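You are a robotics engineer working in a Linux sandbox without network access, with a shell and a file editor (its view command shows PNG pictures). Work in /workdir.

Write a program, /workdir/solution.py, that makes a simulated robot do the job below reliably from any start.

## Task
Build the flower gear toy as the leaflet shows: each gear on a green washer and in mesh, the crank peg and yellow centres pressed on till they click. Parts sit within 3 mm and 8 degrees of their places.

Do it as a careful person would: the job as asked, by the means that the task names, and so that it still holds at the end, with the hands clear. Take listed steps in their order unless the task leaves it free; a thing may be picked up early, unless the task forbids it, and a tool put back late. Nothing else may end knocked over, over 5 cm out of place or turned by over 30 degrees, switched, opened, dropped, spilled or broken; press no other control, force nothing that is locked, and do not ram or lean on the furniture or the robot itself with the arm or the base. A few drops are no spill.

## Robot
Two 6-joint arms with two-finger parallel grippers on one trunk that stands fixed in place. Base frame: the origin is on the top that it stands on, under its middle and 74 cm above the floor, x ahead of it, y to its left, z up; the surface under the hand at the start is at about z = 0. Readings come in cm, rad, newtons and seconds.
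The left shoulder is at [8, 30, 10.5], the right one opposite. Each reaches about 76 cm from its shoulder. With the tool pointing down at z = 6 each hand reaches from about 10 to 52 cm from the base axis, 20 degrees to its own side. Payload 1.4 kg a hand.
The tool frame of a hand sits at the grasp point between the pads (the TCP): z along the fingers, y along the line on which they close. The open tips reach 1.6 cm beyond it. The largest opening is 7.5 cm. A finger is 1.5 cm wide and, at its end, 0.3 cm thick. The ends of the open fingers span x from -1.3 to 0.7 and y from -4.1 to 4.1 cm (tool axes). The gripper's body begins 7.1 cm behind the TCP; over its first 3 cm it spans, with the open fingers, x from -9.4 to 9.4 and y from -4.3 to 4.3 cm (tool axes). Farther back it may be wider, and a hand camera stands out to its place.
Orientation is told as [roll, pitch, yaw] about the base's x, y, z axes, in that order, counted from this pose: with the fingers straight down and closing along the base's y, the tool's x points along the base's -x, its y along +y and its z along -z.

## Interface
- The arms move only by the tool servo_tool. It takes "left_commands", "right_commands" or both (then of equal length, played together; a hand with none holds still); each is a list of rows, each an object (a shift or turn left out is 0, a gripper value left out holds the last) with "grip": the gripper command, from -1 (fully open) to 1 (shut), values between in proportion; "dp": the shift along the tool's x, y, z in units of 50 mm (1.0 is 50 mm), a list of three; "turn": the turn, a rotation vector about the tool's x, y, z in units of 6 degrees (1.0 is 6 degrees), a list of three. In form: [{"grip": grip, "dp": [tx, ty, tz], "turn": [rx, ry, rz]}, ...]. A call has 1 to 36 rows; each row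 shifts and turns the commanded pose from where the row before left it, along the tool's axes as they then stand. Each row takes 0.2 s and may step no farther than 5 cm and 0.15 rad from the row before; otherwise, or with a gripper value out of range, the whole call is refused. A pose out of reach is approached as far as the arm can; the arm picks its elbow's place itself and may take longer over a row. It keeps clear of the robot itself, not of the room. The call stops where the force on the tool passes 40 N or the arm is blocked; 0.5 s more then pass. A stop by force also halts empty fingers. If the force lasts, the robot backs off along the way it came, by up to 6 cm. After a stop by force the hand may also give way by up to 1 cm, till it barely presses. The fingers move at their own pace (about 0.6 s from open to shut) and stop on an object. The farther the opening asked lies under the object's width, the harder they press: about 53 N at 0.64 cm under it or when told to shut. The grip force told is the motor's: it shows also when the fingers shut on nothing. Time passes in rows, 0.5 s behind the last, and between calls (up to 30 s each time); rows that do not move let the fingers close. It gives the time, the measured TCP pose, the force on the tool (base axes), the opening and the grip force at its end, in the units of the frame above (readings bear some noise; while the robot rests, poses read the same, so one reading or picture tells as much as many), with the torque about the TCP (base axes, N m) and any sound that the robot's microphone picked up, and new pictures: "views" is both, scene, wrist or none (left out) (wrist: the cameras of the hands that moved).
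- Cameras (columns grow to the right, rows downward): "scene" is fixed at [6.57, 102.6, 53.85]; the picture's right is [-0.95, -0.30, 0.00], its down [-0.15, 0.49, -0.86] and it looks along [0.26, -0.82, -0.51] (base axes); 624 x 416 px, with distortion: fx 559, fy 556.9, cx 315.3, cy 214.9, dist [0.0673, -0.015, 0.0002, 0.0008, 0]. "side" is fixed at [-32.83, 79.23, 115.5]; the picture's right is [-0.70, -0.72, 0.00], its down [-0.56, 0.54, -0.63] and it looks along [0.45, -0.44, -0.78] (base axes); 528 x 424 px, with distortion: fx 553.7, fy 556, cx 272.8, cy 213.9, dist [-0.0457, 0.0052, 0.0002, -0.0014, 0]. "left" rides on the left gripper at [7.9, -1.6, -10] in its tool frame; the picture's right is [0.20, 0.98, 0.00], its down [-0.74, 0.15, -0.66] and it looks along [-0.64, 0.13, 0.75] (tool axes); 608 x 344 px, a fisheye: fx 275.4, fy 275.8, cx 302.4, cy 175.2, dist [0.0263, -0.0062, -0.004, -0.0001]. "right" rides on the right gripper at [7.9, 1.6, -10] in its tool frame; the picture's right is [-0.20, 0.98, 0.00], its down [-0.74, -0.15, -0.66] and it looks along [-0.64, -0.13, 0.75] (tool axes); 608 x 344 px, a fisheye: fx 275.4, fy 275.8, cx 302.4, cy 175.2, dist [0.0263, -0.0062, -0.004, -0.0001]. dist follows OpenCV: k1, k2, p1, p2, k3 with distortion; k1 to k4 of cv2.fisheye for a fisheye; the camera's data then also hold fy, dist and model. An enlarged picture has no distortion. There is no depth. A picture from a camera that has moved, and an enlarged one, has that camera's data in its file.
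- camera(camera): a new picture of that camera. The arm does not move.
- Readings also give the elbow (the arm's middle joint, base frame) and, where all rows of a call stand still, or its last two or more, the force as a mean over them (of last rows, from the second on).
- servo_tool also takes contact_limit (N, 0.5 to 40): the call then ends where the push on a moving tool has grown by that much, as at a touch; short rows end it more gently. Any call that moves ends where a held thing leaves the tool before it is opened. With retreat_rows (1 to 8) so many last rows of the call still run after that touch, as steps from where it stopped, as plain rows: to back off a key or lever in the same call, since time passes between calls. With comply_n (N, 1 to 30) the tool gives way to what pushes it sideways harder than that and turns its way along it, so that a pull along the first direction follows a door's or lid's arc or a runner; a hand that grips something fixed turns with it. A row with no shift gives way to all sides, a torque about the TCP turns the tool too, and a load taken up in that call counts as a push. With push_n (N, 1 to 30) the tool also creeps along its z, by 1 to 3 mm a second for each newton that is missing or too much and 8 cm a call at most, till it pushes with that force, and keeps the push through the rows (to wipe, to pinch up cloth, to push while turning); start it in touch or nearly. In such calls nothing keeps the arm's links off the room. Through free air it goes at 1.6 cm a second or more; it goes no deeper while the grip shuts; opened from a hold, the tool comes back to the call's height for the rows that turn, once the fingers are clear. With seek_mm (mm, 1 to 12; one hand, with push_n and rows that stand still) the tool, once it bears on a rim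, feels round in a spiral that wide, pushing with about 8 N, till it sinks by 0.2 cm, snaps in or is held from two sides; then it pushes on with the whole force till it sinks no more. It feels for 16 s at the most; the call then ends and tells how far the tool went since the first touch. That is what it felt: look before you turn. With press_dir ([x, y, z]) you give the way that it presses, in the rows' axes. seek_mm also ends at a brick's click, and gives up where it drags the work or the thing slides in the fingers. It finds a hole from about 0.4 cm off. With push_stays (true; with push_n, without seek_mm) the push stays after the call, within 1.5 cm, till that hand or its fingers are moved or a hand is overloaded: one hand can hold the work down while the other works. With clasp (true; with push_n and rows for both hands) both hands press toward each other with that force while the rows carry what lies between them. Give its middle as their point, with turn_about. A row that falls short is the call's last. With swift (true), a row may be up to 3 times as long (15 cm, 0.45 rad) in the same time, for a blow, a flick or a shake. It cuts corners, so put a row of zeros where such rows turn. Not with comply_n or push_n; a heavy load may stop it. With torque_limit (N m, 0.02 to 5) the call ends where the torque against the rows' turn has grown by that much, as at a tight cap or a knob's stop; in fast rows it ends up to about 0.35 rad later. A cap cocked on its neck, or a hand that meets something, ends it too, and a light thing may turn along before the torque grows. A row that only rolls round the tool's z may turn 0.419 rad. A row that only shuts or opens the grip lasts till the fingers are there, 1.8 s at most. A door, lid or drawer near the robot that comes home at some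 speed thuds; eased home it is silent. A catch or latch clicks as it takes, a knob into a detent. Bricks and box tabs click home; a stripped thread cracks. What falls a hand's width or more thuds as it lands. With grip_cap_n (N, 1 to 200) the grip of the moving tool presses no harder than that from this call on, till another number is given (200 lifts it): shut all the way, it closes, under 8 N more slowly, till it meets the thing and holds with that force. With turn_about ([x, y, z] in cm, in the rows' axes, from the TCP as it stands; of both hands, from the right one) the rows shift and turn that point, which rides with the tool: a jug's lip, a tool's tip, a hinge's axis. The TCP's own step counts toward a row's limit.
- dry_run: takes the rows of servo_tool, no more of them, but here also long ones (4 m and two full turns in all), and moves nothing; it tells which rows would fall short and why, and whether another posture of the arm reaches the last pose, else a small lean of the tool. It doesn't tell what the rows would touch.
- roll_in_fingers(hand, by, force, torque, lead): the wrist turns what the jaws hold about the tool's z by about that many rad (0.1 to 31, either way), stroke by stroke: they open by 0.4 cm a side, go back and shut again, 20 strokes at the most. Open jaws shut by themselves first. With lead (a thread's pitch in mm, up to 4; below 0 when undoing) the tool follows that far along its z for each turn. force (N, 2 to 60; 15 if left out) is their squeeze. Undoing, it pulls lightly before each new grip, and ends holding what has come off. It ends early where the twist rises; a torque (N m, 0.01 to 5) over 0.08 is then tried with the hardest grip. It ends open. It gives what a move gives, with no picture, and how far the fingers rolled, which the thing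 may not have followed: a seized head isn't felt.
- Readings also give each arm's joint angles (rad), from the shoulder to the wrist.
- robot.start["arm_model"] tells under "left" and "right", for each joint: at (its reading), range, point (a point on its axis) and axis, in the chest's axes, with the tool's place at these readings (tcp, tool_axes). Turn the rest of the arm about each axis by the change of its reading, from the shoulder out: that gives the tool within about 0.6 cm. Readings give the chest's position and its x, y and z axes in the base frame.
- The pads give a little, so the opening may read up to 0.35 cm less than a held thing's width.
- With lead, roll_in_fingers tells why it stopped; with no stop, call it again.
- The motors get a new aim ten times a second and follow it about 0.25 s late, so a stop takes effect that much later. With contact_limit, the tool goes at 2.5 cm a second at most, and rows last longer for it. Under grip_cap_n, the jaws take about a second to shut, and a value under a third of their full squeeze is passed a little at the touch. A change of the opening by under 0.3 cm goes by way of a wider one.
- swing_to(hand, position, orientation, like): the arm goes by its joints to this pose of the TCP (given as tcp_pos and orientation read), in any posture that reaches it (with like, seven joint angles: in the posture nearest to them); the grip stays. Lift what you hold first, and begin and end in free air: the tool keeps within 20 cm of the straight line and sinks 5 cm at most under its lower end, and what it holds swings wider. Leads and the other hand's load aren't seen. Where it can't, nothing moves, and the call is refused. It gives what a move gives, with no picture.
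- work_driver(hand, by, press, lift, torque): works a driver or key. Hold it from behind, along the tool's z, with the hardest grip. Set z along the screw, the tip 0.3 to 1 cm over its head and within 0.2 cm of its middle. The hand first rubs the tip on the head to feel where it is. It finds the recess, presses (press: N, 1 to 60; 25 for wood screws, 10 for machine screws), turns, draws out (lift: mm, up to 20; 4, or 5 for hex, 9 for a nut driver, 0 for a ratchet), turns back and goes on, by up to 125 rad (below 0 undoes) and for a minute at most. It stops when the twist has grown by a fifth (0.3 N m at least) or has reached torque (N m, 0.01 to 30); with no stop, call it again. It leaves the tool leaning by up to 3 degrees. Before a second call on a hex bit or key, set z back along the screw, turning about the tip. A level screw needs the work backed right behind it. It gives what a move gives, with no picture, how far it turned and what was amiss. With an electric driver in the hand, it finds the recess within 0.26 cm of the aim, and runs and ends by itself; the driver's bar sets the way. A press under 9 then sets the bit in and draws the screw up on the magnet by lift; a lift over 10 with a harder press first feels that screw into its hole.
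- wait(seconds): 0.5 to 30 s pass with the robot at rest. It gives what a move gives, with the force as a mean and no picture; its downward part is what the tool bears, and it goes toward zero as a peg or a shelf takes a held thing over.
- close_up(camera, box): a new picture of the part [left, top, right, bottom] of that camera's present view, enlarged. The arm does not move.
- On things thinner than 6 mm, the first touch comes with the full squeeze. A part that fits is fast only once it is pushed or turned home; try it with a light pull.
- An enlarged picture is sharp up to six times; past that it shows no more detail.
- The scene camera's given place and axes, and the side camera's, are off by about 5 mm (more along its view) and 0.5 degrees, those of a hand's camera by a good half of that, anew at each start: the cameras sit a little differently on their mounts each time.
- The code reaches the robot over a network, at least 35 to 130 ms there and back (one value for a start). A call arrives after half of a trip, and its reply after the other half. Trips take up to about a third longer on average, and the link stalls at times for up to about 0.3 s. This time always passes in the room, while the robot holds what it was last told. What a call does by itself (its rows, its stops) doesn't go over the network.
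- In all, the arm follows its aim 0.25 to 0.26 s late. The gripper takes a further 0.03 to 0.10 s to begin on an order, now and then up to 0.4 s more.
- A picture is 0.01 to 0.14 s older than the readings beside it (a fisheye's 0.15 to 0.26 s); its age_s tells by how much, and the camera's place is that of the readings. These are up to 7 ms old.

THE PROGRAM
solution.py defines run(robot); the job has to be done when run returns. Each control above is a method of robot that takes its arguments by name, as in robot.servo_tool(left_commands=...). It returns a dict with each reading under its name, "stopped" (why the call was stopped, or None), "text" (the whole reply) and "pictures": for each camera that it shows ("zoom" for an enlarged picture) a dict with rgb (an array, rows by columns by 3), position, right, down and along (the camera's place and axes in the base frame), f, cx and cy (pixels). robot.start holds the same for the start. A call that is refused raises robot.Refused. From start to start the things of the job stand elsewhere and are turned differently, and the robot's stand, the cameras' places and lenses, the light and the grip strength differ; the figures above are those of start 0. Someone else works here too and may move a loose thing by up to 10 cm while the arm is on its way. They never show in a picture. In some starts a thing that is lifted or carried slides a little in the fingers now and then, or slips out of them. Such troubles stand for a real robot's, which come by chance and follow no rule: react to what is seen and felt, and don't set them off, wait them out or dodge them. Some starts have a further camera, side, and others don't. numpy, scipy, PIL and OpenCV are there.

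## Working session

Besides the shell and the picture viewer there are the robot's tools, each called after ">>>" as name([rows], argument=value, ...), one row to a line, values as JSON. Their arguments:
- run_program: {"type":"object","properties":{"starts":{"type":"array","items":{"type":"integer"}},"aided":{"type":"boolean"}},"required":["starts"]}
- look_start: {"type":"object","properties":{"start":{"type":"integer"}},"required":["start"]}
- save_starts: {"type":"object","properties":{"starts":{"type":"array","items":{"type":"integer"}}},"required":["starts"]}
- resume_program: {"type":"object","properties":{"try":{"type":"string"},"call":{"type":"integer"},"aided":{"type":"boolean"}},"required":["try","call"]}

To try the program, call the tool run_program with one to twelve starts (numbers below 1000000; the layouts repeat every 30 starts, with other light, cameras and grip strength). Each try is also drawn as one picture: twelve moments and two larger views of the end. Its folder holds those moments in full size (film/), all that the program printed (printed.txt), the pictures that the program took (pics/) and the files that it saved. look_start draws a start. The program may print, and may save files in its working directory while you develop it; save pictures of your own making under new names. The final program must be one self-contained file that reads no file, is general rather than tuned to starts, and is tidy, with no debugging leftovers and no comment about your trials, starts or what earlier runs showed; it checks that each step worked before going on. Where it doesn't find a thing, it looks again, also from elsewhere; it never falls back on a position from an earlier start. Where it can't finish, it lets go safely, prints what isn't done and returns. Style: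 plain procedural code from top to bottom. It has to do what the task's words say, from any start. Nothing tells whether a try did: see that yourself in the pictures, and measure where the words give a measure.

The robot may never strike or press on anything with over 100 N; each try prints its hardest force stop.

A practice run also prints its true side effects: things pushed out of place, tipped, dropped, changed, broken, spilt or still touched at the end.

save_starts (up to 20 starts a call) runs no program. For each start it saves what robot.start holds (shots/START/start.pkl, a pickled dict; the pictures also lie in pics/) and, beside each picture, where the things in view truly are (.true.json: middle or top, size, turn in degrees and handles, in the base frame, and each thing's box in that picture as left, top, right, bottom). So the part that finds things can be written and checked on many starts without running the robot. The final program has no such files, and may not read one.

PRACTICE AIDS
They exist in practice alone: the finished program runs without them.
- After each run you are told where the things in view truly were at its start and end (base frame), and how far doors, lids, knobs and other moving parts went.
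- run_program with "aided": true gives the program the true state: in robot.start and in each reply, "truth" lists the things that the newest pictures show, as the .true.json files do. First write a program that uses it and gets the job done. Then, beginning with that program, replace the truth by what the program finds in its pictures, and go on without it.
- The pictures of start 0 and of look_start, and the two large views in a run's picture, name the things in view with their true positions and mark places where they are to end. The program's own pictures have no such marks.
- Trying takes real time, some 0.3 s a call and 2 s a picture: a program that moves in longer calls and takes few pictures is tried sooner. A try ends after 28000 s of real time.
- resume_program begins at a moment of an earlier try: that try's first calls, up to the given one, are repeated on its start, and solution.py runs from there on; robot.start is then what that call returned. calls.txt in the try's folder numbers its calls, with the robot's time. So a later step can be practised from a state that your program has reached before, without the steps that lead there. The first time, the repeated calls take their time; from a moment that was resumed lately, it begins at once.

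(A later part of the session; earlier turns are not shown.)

View /workdir/tmp/a.png

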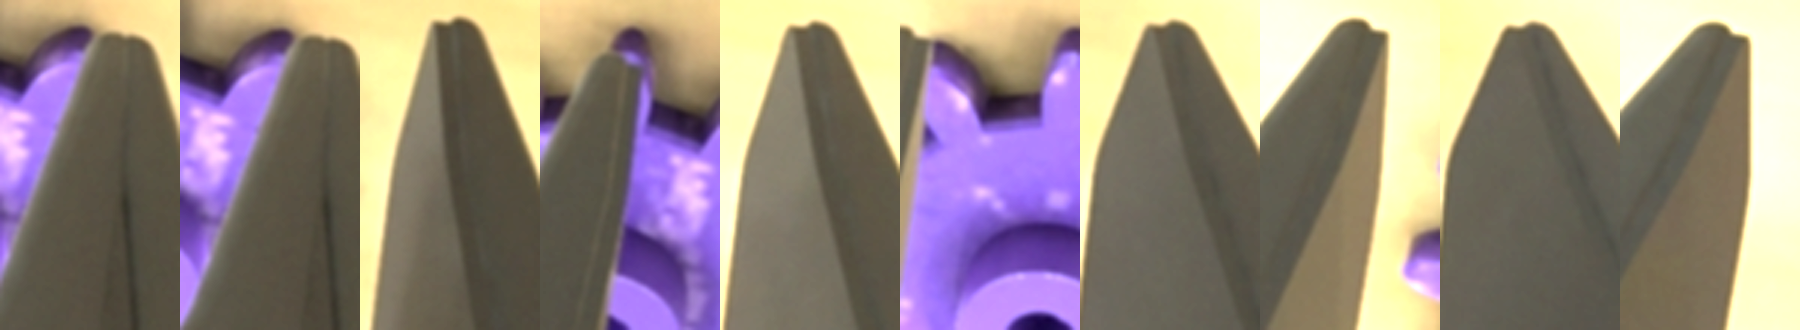

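```bash
cd /workdir; ls; ls tmp runs; cat tmp/base.py tmp/kin.py
```

```text
pics
runs
shots
solution.py
src
start0
tmp
runs:
003_start2
004_start2
005_start12
005_start3
006_start1
007_start22
007_start9
008_start3
009_start13
010_start13

tmp:
a.png
b.png
base.py
col.py
err.pkl
err.py
err2.py
fing.py
fing2.py
geo.py
geo2.py
geo3.py
kin.py
lay.png
lay.py
mont.py
rect.py
s0.png
s1.png
sheet.py
t1.py
t2.py
t3.py
t4.py
t5.py
vis0.py
import numpy as np, pickle, cv2
from scipy.spatial.transform import Rotation as Rot
R0=np.diag([-1.,1.,-1.])
def rot(rpy): return Rot.from_euler('xyz',rpy).as_matrix()@R0
LOG=[]
class S: pass
def keep(r,tag=''):
    S.r=r
    LOG.append((tag,{k:v for k,v in r.items() if k!='text'}))
    return r
def pose(h,r=None):
    r=r or S.r
    return np.array(r[h+'_tcp_pos']),rot(r[h+'_orientation'])
def rows_to(p0,Ra,p1,Rb,step=3.0,turn=0.12,grip=None,n=None):
    rv=Rot.from_matrix(Ra.T@Rb).as_rotvec()
    n=n or int(max(1,np.ceil(np.linalg.norm(p1-p0)/step),np.ceil(np.linalg.norm(rv)/turn)))
    rows=[];R=Ra
    for i in range(n):
        row={'dp':list(map(float,R.T@(p1-p0)/n/5)),'turn':list(map(float,np.degrees(rv)/n/6))}
        if grip is not None: row['grip']=grip
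        rows.append(row);R=R@Rot.from_rotvec(rv/n).as_matrix()
    return rows
def show(h,tag=''):
    r=S.r
    print(tag,r['time_s'],r[h+'_tcp_pos'],r[h+'_orientation'],r[h+'_wrist_force'],r[h+'_grip_width'],r[h+'_joint angles'],r['stopped'])
def go(robot,h,p,R,**kw):
    p0,Ra=pose(h)
    g=kw.pop('grip',None)
    keep(robot.servo_tool(**{h+'_commands':rows_to(p0,Ra,np.array(p,float),R,grip=g)},**kw),'go')
    show(h,'go %s'%np.round(p,2))
def proj(pic,P):
    d=np.asarray(P,float)-pic['position']
    x,y,z=d@pic['right'],d@pic['down'],d@pic['along']
    r=np.hypot(x,y);t=np.arctan2(r,z);k=pic['dist']
    td=t*(1+k[0]*t**2+k[1]*t**4+k[2]*t**6+k[3]*t**8)
    return np.array([pic['f']*td*x/r+pic['cx'],pic['fy']*td*y/r+pic['cy']])
import numpy as np
from scipy.spatial.transform import Rotation as Rot
J=[0,1,3,4,5,6]
def rv(v):
    t=np.linalg.norm(v)
    if t<1e-12: return np.eye(3)
    k=np.asarray(v)/t;K=np.array([[0,-k[2],k[1]],[k[2],0,-k[0]],[-k[1],k[0],0]])
    return np.eye(3)+np.sin(t)*K+(1-np.cos(t))*K@K
def mk(start,h):
    m=start['arm_model'][h]
    ax=np.array(m['axis'])[J];ax/=np.linalg.norm(ax,axis=1)[:,None]
    u,_,v=np.linalg.svd(np.array(m['tool_axes']).T)
    c=np.array([0,0,10.5])
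    return dict(at=np.array(m['at'])[J],rng=np.array(m['range'])[J],pt=np.array(m['point'])[J]+c,ax=ax,p=np.array(m['tcp'])+c,R=u@v)
def fk(m,q,jac=False):
    R=np.eye(3);t=np.zeros(3);A=[];P=[]
    for i in range(6):
        A.append(R@m['ax'][i]);P.append(R@m['pt'][i]+t)
        Q=rv(m['ax'][i]*(q[i]-m['at'][i]))
        t=t+R@(m['pt'][i]-Q@m['pt'][i]);R=R@Q
    p=R@m['p']+t;Rt=R@m['R']
    if jac:
        A=np.array(A);P=np.array(P)
        return p,Rt,np.vstack([np.cross(A,p-P).T,A.T])
    return p,Rt
def ik(m,p,R,q):
    q=np.array(q,float)
    for i in range(30):
        a,Ra,Jm=fk(m,q,True)
        e=np.r_[p-a,Rot.from_matrix(R@Ra.T).as_rotvec()]
        if np.abs(e).max()<1e-7: break
        d=np.linalg.solve(Jm.T@Jm+1e-6*np.eye(6),Jm.T@e)
        q+=d*min(1,0.3/np.abs(d).max())
    return q
```

```bash
cd /workdir; cat tmp/vis0.py; cat tmp/err2.py
```

```text
import numpy as np, cv2
from kin import rv
def pixels(pic,P):
    P=np.atleast_2d(P);x,y,z=P.T
    if pic.get('model')=='fisheye':
        r=np.maximum(np.hypot(x,y),1e-9);t=np.arctan2(r,z);k=pic['dist'];t2=np.minimum(t*t,1.7)
        s=t*(1+t2*(k[0]+t2*(k[1]+t2*(k[2]+t2*k[3]))))/r
        a,b=x*s,y*s
    else:
        z=np.maximum(z,1e-3);a,b=x/z,y/z
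        if 'dist' in pic:
            k=pic['dist'];r2=np.minimum(a*a+b*b,1.);s=1+r2*(k[0]+r2*(k[1]+r2*k[4]))
            a,b=a*s+2*k[2]*a*b+k[3]*(r2+2*a*a),b*s+k[2]*(r2+2*b*b)+2*k[3]*a*b
    return np.c_[pic['f']*a+pic['cx'],pic.get('fy',pic['f'])*b+pic['cy']]
def T(R,p):
    M=np.eye(4);M[:3,:3]=R;M[:3,3]=p;return M
def inv(M): return T(M[:3,:3].T,-M[:3,:3].T@M[:3,3])
def app(M,P): return P@M[:3,:3].T+M[:3,3]
def campose(pic):
    u,_,v=np.linalg.svd(np.c_[pic['right'],pic['down'],pic['along']]);return T(u@v,pic['position'])
def Rz(a): return rv(np.array([0,0,a]))
def ring(rx,ry,z,cx=0,cy=0,turn=0,n=32):
    a=np.arange(n)*2*np.pi/n
    return np.c_[rx*np.cos(a)+cx,ry*np.sin(a)+cy,np.full(n,z)]@Rz(turn).T
def rrect(a,b,r,z,cx=0,cy=0):
    t=np.linspace(0,np.pi/2,9)
    return np.vstack([np.c_[sx*(a-r)+r*np.cos(t+k*np.pi/2)+cx,sy*(b-r)+r*np.sin(t+k*np.pi/2)+cy,np.full(9,z)] for k,(sx,sy) in enumerate(((1,1),(-1,1),(-1,-1),(1,-1)))])
def board(g):
    S=[('white',0,np.vstack([rrect(g['a'],g['b'],g['r'],0),rrect(g['a'],g['b'],g['r'],g['h'])])),
       ('green',1,np.vstack([rrect(g['sa'],g['sb'],.02,z,g['sx'],g['sy']) for z in (g['h'],g['h']+g['st'])]))]
    for i in range(5):
        x,y=g['x%d'%i],g['y%d'%i]
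        S.append(('steel',1,np.vstack([ring(g['pr'],g['pr'],z,x,y,n=24) for z in (g['h'],g['ph'])])))
        S.append(('steel',1,np.vstack([ring(r,r,z,x,y,n=24) for r,z in ((g['tr'],g['ph']),(g['tr'],g['th']-.1),(g['tr']-.1,g['th']))])))
    return S
def gear(g):
    n=g['n'];c=g['ch'];h=g['h']
    S=[(g['col'],0,np.vstack([ring(r,r,z,n=48) for r,z in ((g['rd'],0),(g['rd'],h-c),(g['rd']-c,h))])),
       (g['col'],0,np.vstack([ring(g['rh'],g['rh'],z,n=48) for z in (h,g['H'])]))]
    for i in range(n):
        S.append((g['col'],0,np.vstack([ring(g['ta']-k,g['tb']-k,z,g['tc'],0,i*2*np.pi/n,20) for k,z in ((g['cb'],0),(0,g['cb']),(0,h-c),(c,h))])))
    return S
def washer(g):
    S=[('green',0,np.vstack([ring(g['rd'],g['rd'],z) for z in (0,g['h'])]))]
    for i in range(5):
        S.append(('green',0,np.vstack([ring(g['ta']-k,g['tb']-k,z,g['tc'],0,i*2*np.pi/5,24) for k,z in ((g['cb'],0),(0,g['cb']),(0,g['h']-g['ch']),(g['ch'],g['h']))])))
    return S
def cyl(g):
    return [(g['col'],0,np.vstack([ring(g['r']-k,g['r']-k,z,n=64) for k,z in ((g['cb'],0),(0,g['cb']),(0,g['h']-g['cz']),(g['ch'],g['h']))]))]
def outline(shape,eye,step):
    hulls=[];out=[]
    for k,(c,l,V) in enumerate(shape):
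        Q=eye[:2]+(V[:,:2]-eye[:2])*(eye[2]/(eye[2]-V[:,2]))[:,None]
        i=cv2.convexHull(Q.astype(np.float32),returnPoints=False)[:,0];j=np.roll(i,-1)
        d=Q[j]-Q[i];L=np.linalg.norm(d,axis=1);cs=np.r_[0,np.cumsum(L)]
        s=np.arange(step/2,cs[-1],step);e=np.searchsorted(cs,s)-1;t=(s-cs[e])/L[e]
        nrm=np.c_[d[:,1],-d[:,0]]/np.maximum(L,1e-9)[:,None]
        hulls.append((nrm,(nrm*Q[i]).sum(1)))
        out.append(np.c_[np.full(len(s),k),i[e],j[e],t,Q[i[e]]+d[e]*t[:,None],nrm[e]])
    o=np.vstack(out);k=o[:,0].astype(int);lev=np.array([s[1] for s in shape])[k];keep=np.ones(len(o),bool)
    for m,(n,b) in enumerate(hulls):
        keep&=~(((o[:,4:6]@n.T-b).max(1)<.03)&(k!=m)&(shape[m][1]>=lev))
    return o[keep]
def pts(shape,o):
    off=np.r_[0,np.cumsum([len(s[2]) for s in shape])];V=np.vstack([s[2] for s in shape]);k=o[:,0].astype(int)
    A,B=V[off[k]+o[:,1].astype(int)],V[off[k]+o[:,2].astype(int)]
    return A+(B-A)*o[:,3:4],B-A
HUE={'red':(2,9,.55),'orange':(19,8,.68),'yellow':(48,9,.6),'green':(115,40,.25),'teal':(175,22,.3),'blue':(220,20,.35),'purple':(268,24,.25),'pink':(335,17,.25)}
def islike(col,rgb):
    hsv=cv2.cvtColor(rgb.astype(np.float32).reshape(1,-1,3)/255,cv2.COLOR_RGB2HSV).reshape(rgb.shape)
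    h,s,v=hsv[...,0],hsv[...,1],hsv[...,2]
    if col=='white': return (s<.27)&(v>.4)
    if col=='steel': return (s<.27)&(v>.3)
    if col=='dark': return (s<.25)&(v<.36)|(v<.08)
    c,w,m=HUE[col];return (np.abs((h-c+180)%360-180)<w)&(s>m)&(v>.1)
def edges(pic,shape,M,o,reach):
    P,D=pts(shape,o);u=pixels(pic,app(M,P));t=pixels(pic,app(M,P+D*1e-3))-u
    t/=np.maximum(np.linalg.norm(t,axis=1),1e-12)[:,None];n=np.c_[-t[:,1],t[:,0]]
    s=np.arange(-reach-4,reach+4.01,.5);X=u[:,None]+n[:,None]*s[None,:,None]
    img=pic['rgb'].astype(np.float32)
    pr=sum(cv2.remap(img,(X+w*t[:,None]).astype(np.float32),None,cv2.INTER_CUBIC) for w in (-1,0,1))/3
    G=np.roll(pr,-1,1)-np.roll(pr,1,1);bg=np.roll(pr,-6,1);bg=bg/np.maximum(np.linalg.norm(bg,axis=2,keepdims=True),1)
    par=(G*bg).sum(2);lam=np.array([1. if sh[0] in('white','steel') else .04 for sh in shape])[o[:,0].astype(int)][:,None]
    g=np.sqrt(np.maximum((G*G).sum(2)-(1-lam)*par**2,0))
    cols=np.array([sh[0] for sh in shape])[o[:,0].astype(int)];ok=np.zeros(g.shape,bool)
    pr=np.clip(pr,0,255);dark=islike('dark',pr)
    for c in set(cols):
        r=cols==c;m=islike(c,pr[r])
        if c=='steel': ok[r]=np.roll(m,4,1)&np.roll(islike('white',pr[r]),-5,1)
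        elif c=='white': ok[r]=np.roll(m,5,1)&(~np.roll(m,-5,1)|(par[r]<-15))
        else: ok[r]=np.roll(m,5,1)&~np.roll(m,-5,1)
    ok&=~np.roll(dark,-5,1)&~np.roll(dark,-7,1)&(g>=np.roll(g,1,1))&(g>np.roll(g,-1,1))&(np.abs(s)<=reach)
    sc=np.where(ok,g*np.exp(-.5*(s/reach)**2),0);i=np.clip(sc.argmax(1),1,len(s)-2);r=np.arange(len(u))
    a,b,c=g[r,i-1],g[r,i],g[r,i+1];d=s[i]+.25*(a-c)/np.minimum(a-2*b+c,-1e-6)
    H,W=img.shape[:2];good=(sc[r,i]>2.5)&(u[:,0]>4)&(u[:,0]<W-5)&(u[:,1]>4)&(u[:,1]<H-5)
    return good,u+n*d[:,None],n
def twist(x): return T(rv(x[3:]),x[:3])
def fit(pics,shape,M,reaches,step,prior=None):
    for reach in reaches:
        o=outline(shape,inv(M)[:3,3],step);obs=[]
        for pic in pics:
            good,e,n=edges(pic,shape,M,o,reach);obs.append((pic,o[good],e[good],n[good]))
        for it in range(4):
            res=lambda M:np.concatenate([((pixels(p,app(M,pts(shape,oo)[0]))-e)*n).sum(1) for p,oo,e,n in obs])
            r=res(M);Jm=np.array([(res(M@twist(1e-4*v))-r)/1e-4 for v in np.eye(6)]).T
            sg=max(1.5*np.median(np.abs(r)),.15);w=1/(1+(r/sg/2)**2)**2/sg**2
            H=Jm.T@(Jm*w[:,None])+np.diag(prior if prior is not None else [.1,.1,.1,30,30,30])
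            M=M@twist(-np.linalg.solve(H,Jm.T@(w*r)))
    return M,obs,res(M),H
def draw(pic,shape,M,obs=None,z=2):
    im=cv2.resize(pic['rgb'][:,:,::-1],None,fx=z,fy=z,interpolation=cv2.INTER_CUBIC)
    o=outline(shape,inv(M)[:3,3],40/pic['f']/z*1.5)
    for u in pixels(pic,app(M,pts(shape,o)[0])): cv2.circle(im,tuple(np.round((u+.5)*z-.5).astype(int)),0,(255,0,0),1)
    if obs is not None:
        for u in obs[2]: cv2.circle(im,tuple(np.round((u+.5)*z-.5).astype(int)),1,(0,255,255),-1)
    return im
GB=dict(a=13.,b=6.6,r=1.5,h=2.2,sa=6.,sb=.5,sx=0.,sy=-5.4,st=.15,x0=-8.,y0=-.3,x1=-3.7,y1=2.2,x2=-.2,y2=-.5,x3=3.6,y3=2.1,x4=8.,y4=-.3,pr=.4,ph=5.1,tr=.27,th=5.8)

GB=dict(a=13.,b=6.6,r=1.63,h=2.3,hs=2.18,sa=5.985,sb=.486,sx=0.,sy=-5.505,st=.2,x0=-8.011,y0=-.488,x1=-3.703,y1=2.204,x2=-.094,y2=-.616,x3=3.611,y3=2.076,x4=8.011,y4=-.464,pr=.4,ph=5.05,tr=.27,th=5.74)
def board3(g):
    S=board(g);S[0]=('white',0,np.vstack([rrect(g['a'],g['b'],g['r'],g['hs'])]));return S
import pickle,sys;sys.path.insert(0,'tmp')
from vis0 import *
from kin import *
from scipy.optimize import least_squares
np.set_printoptions(precision=2,suppress=True,linewidth=200)
D=pickle.load(open('tmp/err.pkl','rb'))
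def log(M): return np.r_[M[:3,3],Rot.from_matrix(M[:3,:3]).as_rotvec()]
for run in ('005_start3','005_start12'):
  for h in ('left','right'):
    d=[x for x in D if x['run']==run and x['h']==h and np.sqrt(np.diag(np.linalg.inv(x['H']))[3:].max())<.002 and x['n']>500]
    m=d[0]['m'];mount=np.mean([inv(x['tool'])@x['C'] for x in d],0)
    u,_,v=np.linalg.svd(mount[:3,:3]);mount[:3,:3]=u@v
    for x in d:
        t=x['C']@inv(mount);x['qq']=ik(m,t[:3,3],t[:3,:3],x['q'])
        p,R,Jm=fk(m,x['qq'],True);x['g']=np.r_[0,Jm[2,1:5]/30,0]
    print(run,h,len(d))
    for model in range(4):
        def res(z,pr=True):
            o=[]
            for x in d:
                q=x['qq']+z[:6]
                if model&1: q=q+z[15:21]*x['g']
                if model&2: q=q+z[21:27]*np.sign(x['q']-x['q0'])
                p,R=fk(m,q);true=x['B']@T(Rz(z[14]),[z[12],z[13],0])@inv(x['M'])@inv(mount@twist(z[6:12]))
                o.append(np.r_[(true[:3,3]-p)*10,np.degrees(Rot.from_matrix(true[:3,:3]@R.T).as_rotvec())*3])
            if not pr: return np.array(o)
            return np.r_[np.ravel(o),z[:6]/.1,z[6:9]/.4,z[9:12]/.01,z[12:14]/.1,z[14]/.01,z[15:]/.05]
        z=least_squares(res,np.zeros(27)).x;o=res(z,False)
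        print('  model',model,'rms mm',o[:,:3].std(0),'deg',o[:,3:].std(0)/3,'off',np.degrees(z[:6]),'mnt',z[6:9],np.degrees(z[9:12]),*(['g',np.degrees(z[16:20])] if model&1 else []),*(['bl',np.degrees(z[21:])] if model&2 else []))
```

```bash
cd /workdir; cat tmp/sheet.py; ls shots/0 shots/0/pics; cat shots/0/pics/*scene.true.json | head -c 2500; ls runs/007_start9 runs/007_start9/pics | head -80
```

```text
import cv2,sys,numpy as np
out,cols=sys.argv[1],int(sys.argv[2])
ims=[cv2.imread(f) for f in sys.argv[3:]]
H=max(i.shape[0] for i in ims);W=max(i.shape[1] for i in ims)
cs=[]
for f,i in zip(sys.argv[3:],ims):
    c=np.zeros((H,W,3),np.uint8);c[:i.shape[0],:i.shape[1]]=i
    cv2.putText(c,f.split('/')[-1][:-4],(3,14),0,.5,(0,0,255),1);cs.append(c)
while len(cs)%cols: cs.append(np.zeros_like(cs[0]))
cv2.imwrite(out,np.vstack([np.hstack(cs[i:i+cols]) for i in range(0,len(cs),cols)]))
shots/0:
pics
start.pkl

shots/0/pics:
000_left.json
000_left.png
000_left.true.json
000_right.json
000_right.png
000_right.true.json
000_scene.json
000_scene.png
000_scene.true.json
000_side.json
000_side.png
000_side.true.json
{"time_s": 0.0, "things": [{"name": "gear board", "centre": [41.1, 24.2, 2.9], "size": [26.0, 13.2, 5.8], "yaw": -93.0, "tilt": 0, "foot_top_z": [0.0, 5.8], "box": [190, 178, 316, 272]}, {"name": "leaf washer", "centre": [21.0, 26.6, 0.5], "size": [3.3, 3.4, 0.9], "yaw": -40.0, "tilt": 0, "foot_top_z": [0.0, 0.9], "box": [356, 244, 376, 259]}, {"name": "petal gear", "centre": [43.6, 58.9, 1.0], "size": [6.7, 6.7, 1.9], "yaw": 12.0, "tilt": 0, "foot_top_z": [0.0, 1.9], "box": [107, 336, 163, 379]}, {"name": "leaf washer", "centre": [30.8, -11.2, 0.5], "size": [3.3, 3.4, 0.9], "yaw": -160.0, "tilt": 0, "foot_top_z": [0.0, 0.9], "box": [353, 148, 368, 158]}, {"name":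 "petal gear", "centre": [28.5, 54.0, 1.0], "size": [4.7, 4.7, 1.9], "yaw": -111.0, "tilt": 0, "foot_top_z": [0.0, 1.9], "box": [242, 341, 279, 372]}, {"name": "leaf washer", "centre": [43.2, 6.3, 0.5], "size": [3.3, 3.4, 0.9], "yaw": 22.0, "tilt": 0, "foot_top_z": [0.0, 0.9], "box": [274, 173, 290, 183]}, {"name": "petal gear", "centre": [45.4, 44.4, 1.0], "size": [5.7, 5.5, 1.9], "yaw": -40.0, "tilt": 0, "foot_top_z": [0.0, 1.9], "box": [160, 273, 201, 301]}, {"name": "leaf washer", "centre": [32.6, -4.6, 0.5], "size": [3.3, 3.4, 0.9], "yaw": 109.0, "tilt": 0, "foot_top_z": [0.0, 0.9], "box": [337, 159, 353, 168]}, {"name": "petal gear", "centre": [29.3, 38.6, 1.0], "size": [4.7, 4.7, 1.9], "yaw": 167.0, "tilt": 0, "foot_top_z": [0.0, 1.9], "box": [279, 272, 310, 296]}, {"name": "leaf washer", "centre": [40.5, -6.5, 0.5], "size": [3.3, 3.4, 0.9], "yaw": 49.0, "tilt": 0, "foot_top_z": [0.0, 0.9], "box": [307, 150, 322, 160]}, {"name": "petal gear", "centre": [15.0, 43.2, 1.0], "size": [6.7, 6.7, 1.9], "yaw": 122.0, "tilt": 0, "foot_top_z": [0.0, 1.9], "box": [356, 307, 406, 342]}, {"name": "flower centre", "centre": [24.8, 8.7, 0.6], "size": [2.0, 2.0, 1.2], "yaw": -1.0, "tilt": 0, "foot_top_z": [0.0, 1.2], "box": [362, 192, 373, 202]}, {"name": "flower centre", "centre": [27.3, -1.5, 0.6], "size": [2.0, 2.0, 1.2], "yaw": -115.0, "tilt": 0, "foot_top_z": [0.0, 1.2], "box": [361, 168, 371, 176]}, {"name": "flower centre", "centre": [18.8, -15.5, 0.6], "size": [2.0, 2.0, 1.2], "yaw": 110.0, "tilt": 0, "foot_top_z": [0.0, 1.2]}, {"name": "flower centre", "centre": [19.1, 35.1, 0.6], "size": [2.0, 2.0, 1.2], "yaw": -133.0, "tilt": 0, "foot_top_z": [0.0, 1.2], "box": [358, 276, 372, 290]}, {"name": "flower centre", "centre": [29.2, 17.4, 0.6], "size": [2.0, 2.0, 1.2], "yaw":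 -2.0, "tilt": 0, "foot_topruns/007_start9:
calls.txt
film
film.png
log.pkl
pics
printed.txt
solution.py

runs/007_start9/pics:
000_left.json
000_left.png
000_right.json
000_right.png
000_scene.json
000_scene.png
000_side.json
000_side.png
002_left.json
002_left.png
003_zoom.json
003_zoom.png
004_left.json
004_left.png
006_zoom.json
006_zoom.png
007_left.json
007_left.png
008_zoom.json
008_zoom.png
009_left.json
009_left.png
010_zoom.json
010_zoom.png
011_left.json
011_left.png
013_zoom.json
013_zoom.png
015_left.json
015_left.png
017_zoom.json
017_zoom.png
018_left.json
018_left.png
019_zoom.json
019_zoom.png
020_left.json
020_left.png
021_zoom.json
021_zoom.png
022_left.json
022_left.png
024_zoom.json
024_zoom.png
025_left.json
025_left.png
026_zoom.json
026_zoom.png
027_left.json
027_left.png
028_zoom.json
028_zoom.png
029_left.json
029_left.png
031_zoom.json
031_zoom.png
035_left.json
035_left.png
036_zoom.json
036_zoom.png
037_left.json
037_left.png
038_zoom.json
038_zoom.png
039_left.json
039_left.png
041_zoom.json
041_zoom.png
044_left.json
044_left.png
```

View /workdir/start0/pics/000_side.png

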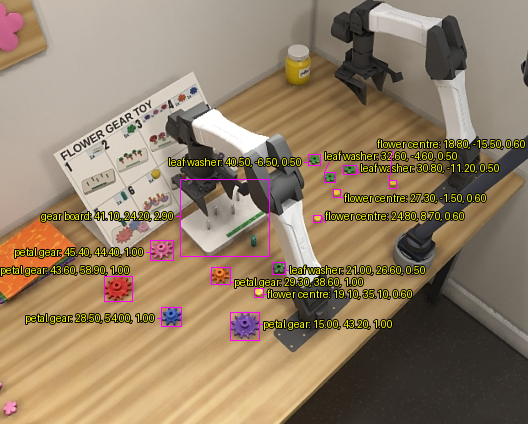

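```bash
cd /workdir; ls runs/007_start9/pics/*.png | tr '\n' ' '; cat runs/007_start9/solution.py; python3 tmp/sheet.py tmp/a.png 3 runs/007_start9/pics/{002_left,004_left,007_left,003_zoom,006_zoom,008_zoom,013_zoom,019_zoom,036_zoom}.png
```

```text
runs/007_start9/pics/000_left.png runs/007_start9/pics/000_right.png runs/007_start9/pics/000_scene.png runs/007_start9/pics/000_side.png runs/007_start9/pics/002_left.png runs/007_start9/pics/003_zoom.png runs/007_start9/pics/004_left.png runs/007_start9/pics/006_zoom.png runs/007_start9/pics/007_left.png runs/007_start9/pics/008_zoom.png runs/007_start9/pics/009_left.png runs/007_start9/pics/010_zoom.png runs/007_start9/pics/011_left.png runs/007_start9/pics/013_zoom.png runs/007_start9/pics/015_left.png runs/007_start9/pics/017_zoom.png runs/007_start9/pics/018_left.png runs/007_start9/pics/019_zoom.png runs/007_start9/pics/020_left.png runs/007_start9/pics/021_zoom.png runs/007_start9/pics/022_left.png runs/007_start9/pics/024_zoom.png runs/007_start9/pics/025_left.png runs/007_start9/pics/026_zoom.png runs/007_start9/pics/027_left.png runs/007_start9/pics/028_zoom.png runs/007_start9/pics/029_left.png runs/007_start9/pics/031_zoom.png runs/007_start9/pics/035_left.png runs/007_start9/pics/036_zoom.png runs/007_start9/pics/037_left.png runs/007_start9/pics/038_zoom.png runs/007_start9/pics/039_left.png runs/007_start9/pics/041_zoom.png runs/007_start9/pics/044_left.png runs/007_start9/pics/046_zoom.png runs/007_start9/pics/047_left.png runs/007_start9/pics/048_zoom.png runs/007_start9/pics/049_left.png runs/007_start9/pics/051_zoom.png runs/007_start9/pics/055_left.png runs/007_start9/pics/056_zoom.png runs/007_start9/pics/057_left.png runs/007_start9/pics/058_zoom.png runs/007_start9/pics/059_left.png runs/007_start9/pics/061_zoom.png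 runs/007_start9/pics/064_left.png runs/007_start9/pics/066_zoom.png runs/007_start9/pics/067_left.png runs/007_start9/pics/068_zoom.png runs/007_start9/pics/069_left.png runs/007_start9/pics/071_zoom.png runs/007_start9/pics/075_right.png runs/007_start9/pics/077_zoom.png runs/007_start9/pics/078_right.png runs/007_start9/pics/079_zoom.png runs/007_start9/pics/080_right.png runs/007_start9/pics/081_zoom.png runs/007_start9/pics/082_right.png runs/007_start9/pics/084_zoom.png runs/007_start9/pics/085_right.png runs/007_start9/pics/086_zoom.png runs/007_start9/pics/089_right.png runs/007_start9/pics/090_zoom.png runs/007_start9/pics/091_right.png runs/007_start9/pics/092_zoom.png runs/007_start9/pics/093_right.png runs/007_start9/pics/095_zoom.png runs/007_start9/pics/098_right.png runs/007_start9/pics/100_zoom.png runs/007_start9/pics/101_right.png runs/007_start9/pics/102_zoom.png runs/007_start9/pics/103_right.png runs/007_start9/pics/104_zoom.png runs/007_start9/pics/108_right.png runs/007_start9/pics/109_zoom.png runs/007_start9/pics/110_right.png runs/007_start9/pics/112_zoom.png runs/007_start9/pics/113_right.png runs/007_start9/pics/114_zoom.png import numpy as np, pickle, cv2
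from scipy.spatial.transform import Rotation as Rot
R0=np.diag([-1.,1.,-1.])
def rot(rpy): return Rot.from_euler('xyz',rpy).as_matrix()@R0
LOG=[]
class S: pass
def keep(r,tag=''):
    S.r=r
    LOG.append((tag,{k:v for k,v in r.items() if k!='text'}))
    return r
def pose(h,r=None):
    r=r or S.r
    return np.array(r[h+'_tcp_pos']),rot(r[h+'_orientation'])
def rows_to(p0,Ra,p1,Rb,step=3.0,turn=0.12,grip=None,n=None):
    rv=Rot.from_matrix(Ra.T@Rb).as_rotvec()
    n=n or int(max(1,np.ceil(np.linalg.norm(p1-p0)/step),np.ceil(np.linalg.norm(rv)/turn)))
    rows=[];R=Ra
    for i in range(n):
        row={'dp':list(map(float,R.T@(p1-p0)/n/5)),'turn':list(map(float,np.degrees(rv)/n/6))}
        if grip is not None: row['grip']=grip
        rows.append(row);R=R@Rot.from_rotvec(rv/n).as_matrix()
    return rows
def show(h,tag=''):
    r=S.r
    print(tag,r['time_s'],r[h+'_tcp_pos'],r[h+'_orientation'],r[h+'_wrist_force'],r[h+'_grip_width'],r[h+'_joint angles'],r['stopped'])
def go(robot,h,p,R,**kw):
    p0,Ra=pose(h)
    g=kw.pop('grip',None)
    keep(robot.servo_tool(**{h+'_commands':rows_to(p0,Ra,np.array(p,float),R,grip=g)},**kw),'go')
    show(h,'go %s'%np.round(p,2))
def proj(pic,P):
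    d=np.asarray(P,float)-pic['position']
    x,y,z=d@pic['right'],d@pic['down'],d@pic['along']
    r=np.hypot(x,y);t=np.arctan2(r,z);k=pic['dist']
    td=t*(1+k[0]*t**2+k[1]*t**4+k[2]*t**6+k[3]*t**8)
    return np.array([pic['f']*td*x/r+pic['cx'],pic['fy']*td*y/r+pic['cy']])
import numpy as np
from scipy.spatial.transform import Rotation as Rot
J=[0,1,3,4,5,6]
def rv(v):
    t=np.linalg.norm(v)
    if t<1e-12: return np.eye(3)
    k=np.asarray(v)/t;K=np.array([[0,-k[2],k[1]],[k[2],0,-k[0]],[-k[1],k[0],0]])
    return np.eye(3)+np.sin(t)*K+(1-np.cos(t))*K@K
def mk(start,h):
    m=start['arm_model'][h]
    ax=np.array(m['axis'])[J];ax/=np.linalg.norm(ax,axis=1)[:,None]
    u,_,v=np.linalg.svd(np.array(m['tool_axes']).T)
    c=np.array([0,0,10.5])
    return dict(at=np.array(m['at'])[J],rng=np.array(m['range'])[J],pt=np.array(m['point'])[J]+c,ax=ax,p=np.array(m['tcp'])+c,R=u@v)
def fk(m,q,jac=False):
    R=np.eye(3);t=np.zeros(3);A=[];P=[]
    for i in range(6):
        A.append(R@m['ax'][i]);P.append(R@m['pt'][i]+t)
        Q=rv(m['ax'][i]*(q[i]-m['at'][i]))
        t=t+R@(m['pt'][i]-Q@m['pt'][i]);R=R@Q
    p=R@m['p']+t;Rt=R@m['R']
    if jac:
        A=np.array(A);P=np.array(P)
        return p,Rt,np.vstack([np.cross(A,p-P).T,A.T])
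    return p,Rt
def ik(m,p,R,q):
    q=np.array(q,float)
    for i in range(30):
        a,Ra,Jm=fk(m,q,True)
        e=np.r_[p-a,Rot.from_matrix(R@Ra.T).as_rotvec()]
        if np.abs(e).max()<1e-7: break
        d=np.linalg.solve(Jm.T@Jm+1e-6*np.eye(6),Jm.T@e)
        q+=d*min(1,0.3/np.abs(d).max())
    return q
def cmd(robot,h,p,R,tag='',n=None,hold=0,grip=None,**kw):
    p0,Ra=S.c[h]
    rows=rows_to(p0,Ra,np.array(p,float),R,n=n,grip=grip)+[{'dp':[0,0,0]}]*hold
    r=robot.servo_tool(**{h+'_commands':rows},**kw)
    S.c[h]=(np.array(p,float),R)
    r['cmd']=(h,np.array(p,float),R)
    keep(r,tag)
    if r['stopped']: print(tag,r['stopped'])
def zoom(robot,h,P,w,tag,u=None):
    if u is None: u=proj(S.r['pictures'][h],P)
    u=np.clip(u,[w,w],[608-w,344-w])
    z=robot.close_up(camera=h,box=[int(u[0]-w),int(u[1]-w),int(u[0]+w),int(u[1]+w)]); z['thing']=tag; LOG.append(('zoom',z))
def run(robot):
    keep(robot.start)
    S.c={}
    th=robot.start['truth']
    for h,sg in (('left',1),('right',-1)):
        m=mk(robot.start,h)
        home=np.array([30,sg*30,14.])
        r=keep(robot.swing_to(hand=h,position=list(home),orientation=[0,0,0]),'swing')
        S.c[h]=(home,R0)
        for g in (1,.5,0,-.5,-1):
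            cmd(robot,h,home,R0,'fingers',hold=4,grip=g,views='wrist')
            zoom(robot,h,None,100,'fingers',u=np.array([304,160]))
        base=np.array([6,sg*30,0]);done=set()
        for t in th:
            c=np.array(t['centre']);d=c-base
            if np.hypot(*d[:2])>43 or np.hypot(*d[:2])<22 or c[0]<14: continue
            if t['name'] in done and t['name']!='petal gear': continue
            done.add(t['name'])
            az=np.arctan2(d[1],d[0])
            isb=t['name']=='gear board'
            for k,dy in enumerate((-1.4,-.9,-.4,0,.4,.9,1.4) if isb else (-.9,0,.9)):
                if c[0]>42 and dy: continue
                yaw=az+dy;f=np.array([np.cos(yaw),np.sin(yaw),0])
                hh=(5.5 if isb else 3.5)
                p=c+[0,0,t['size'][2]/2+hh]-f*hh*.7
                R=Rot.from_euler('z',yaw).as_matrix()@R0
                if k==0 or c[0]>42: cmd(robot,h,[p[0],p[1],12],R,'up')
                cmd(robot,h,p,R,'view',hold=2,views='wrist')
                zoom(robot,h,c,140 if isb else 85 if t['size'][0]>4 else 55,t)
            cmd(robot,h,[p[0],p[1],12],R,'up')
        cmd(robot,h,home,R0,'home')
    pickle.dump(LOG,open('log.pkl','wb'))
```

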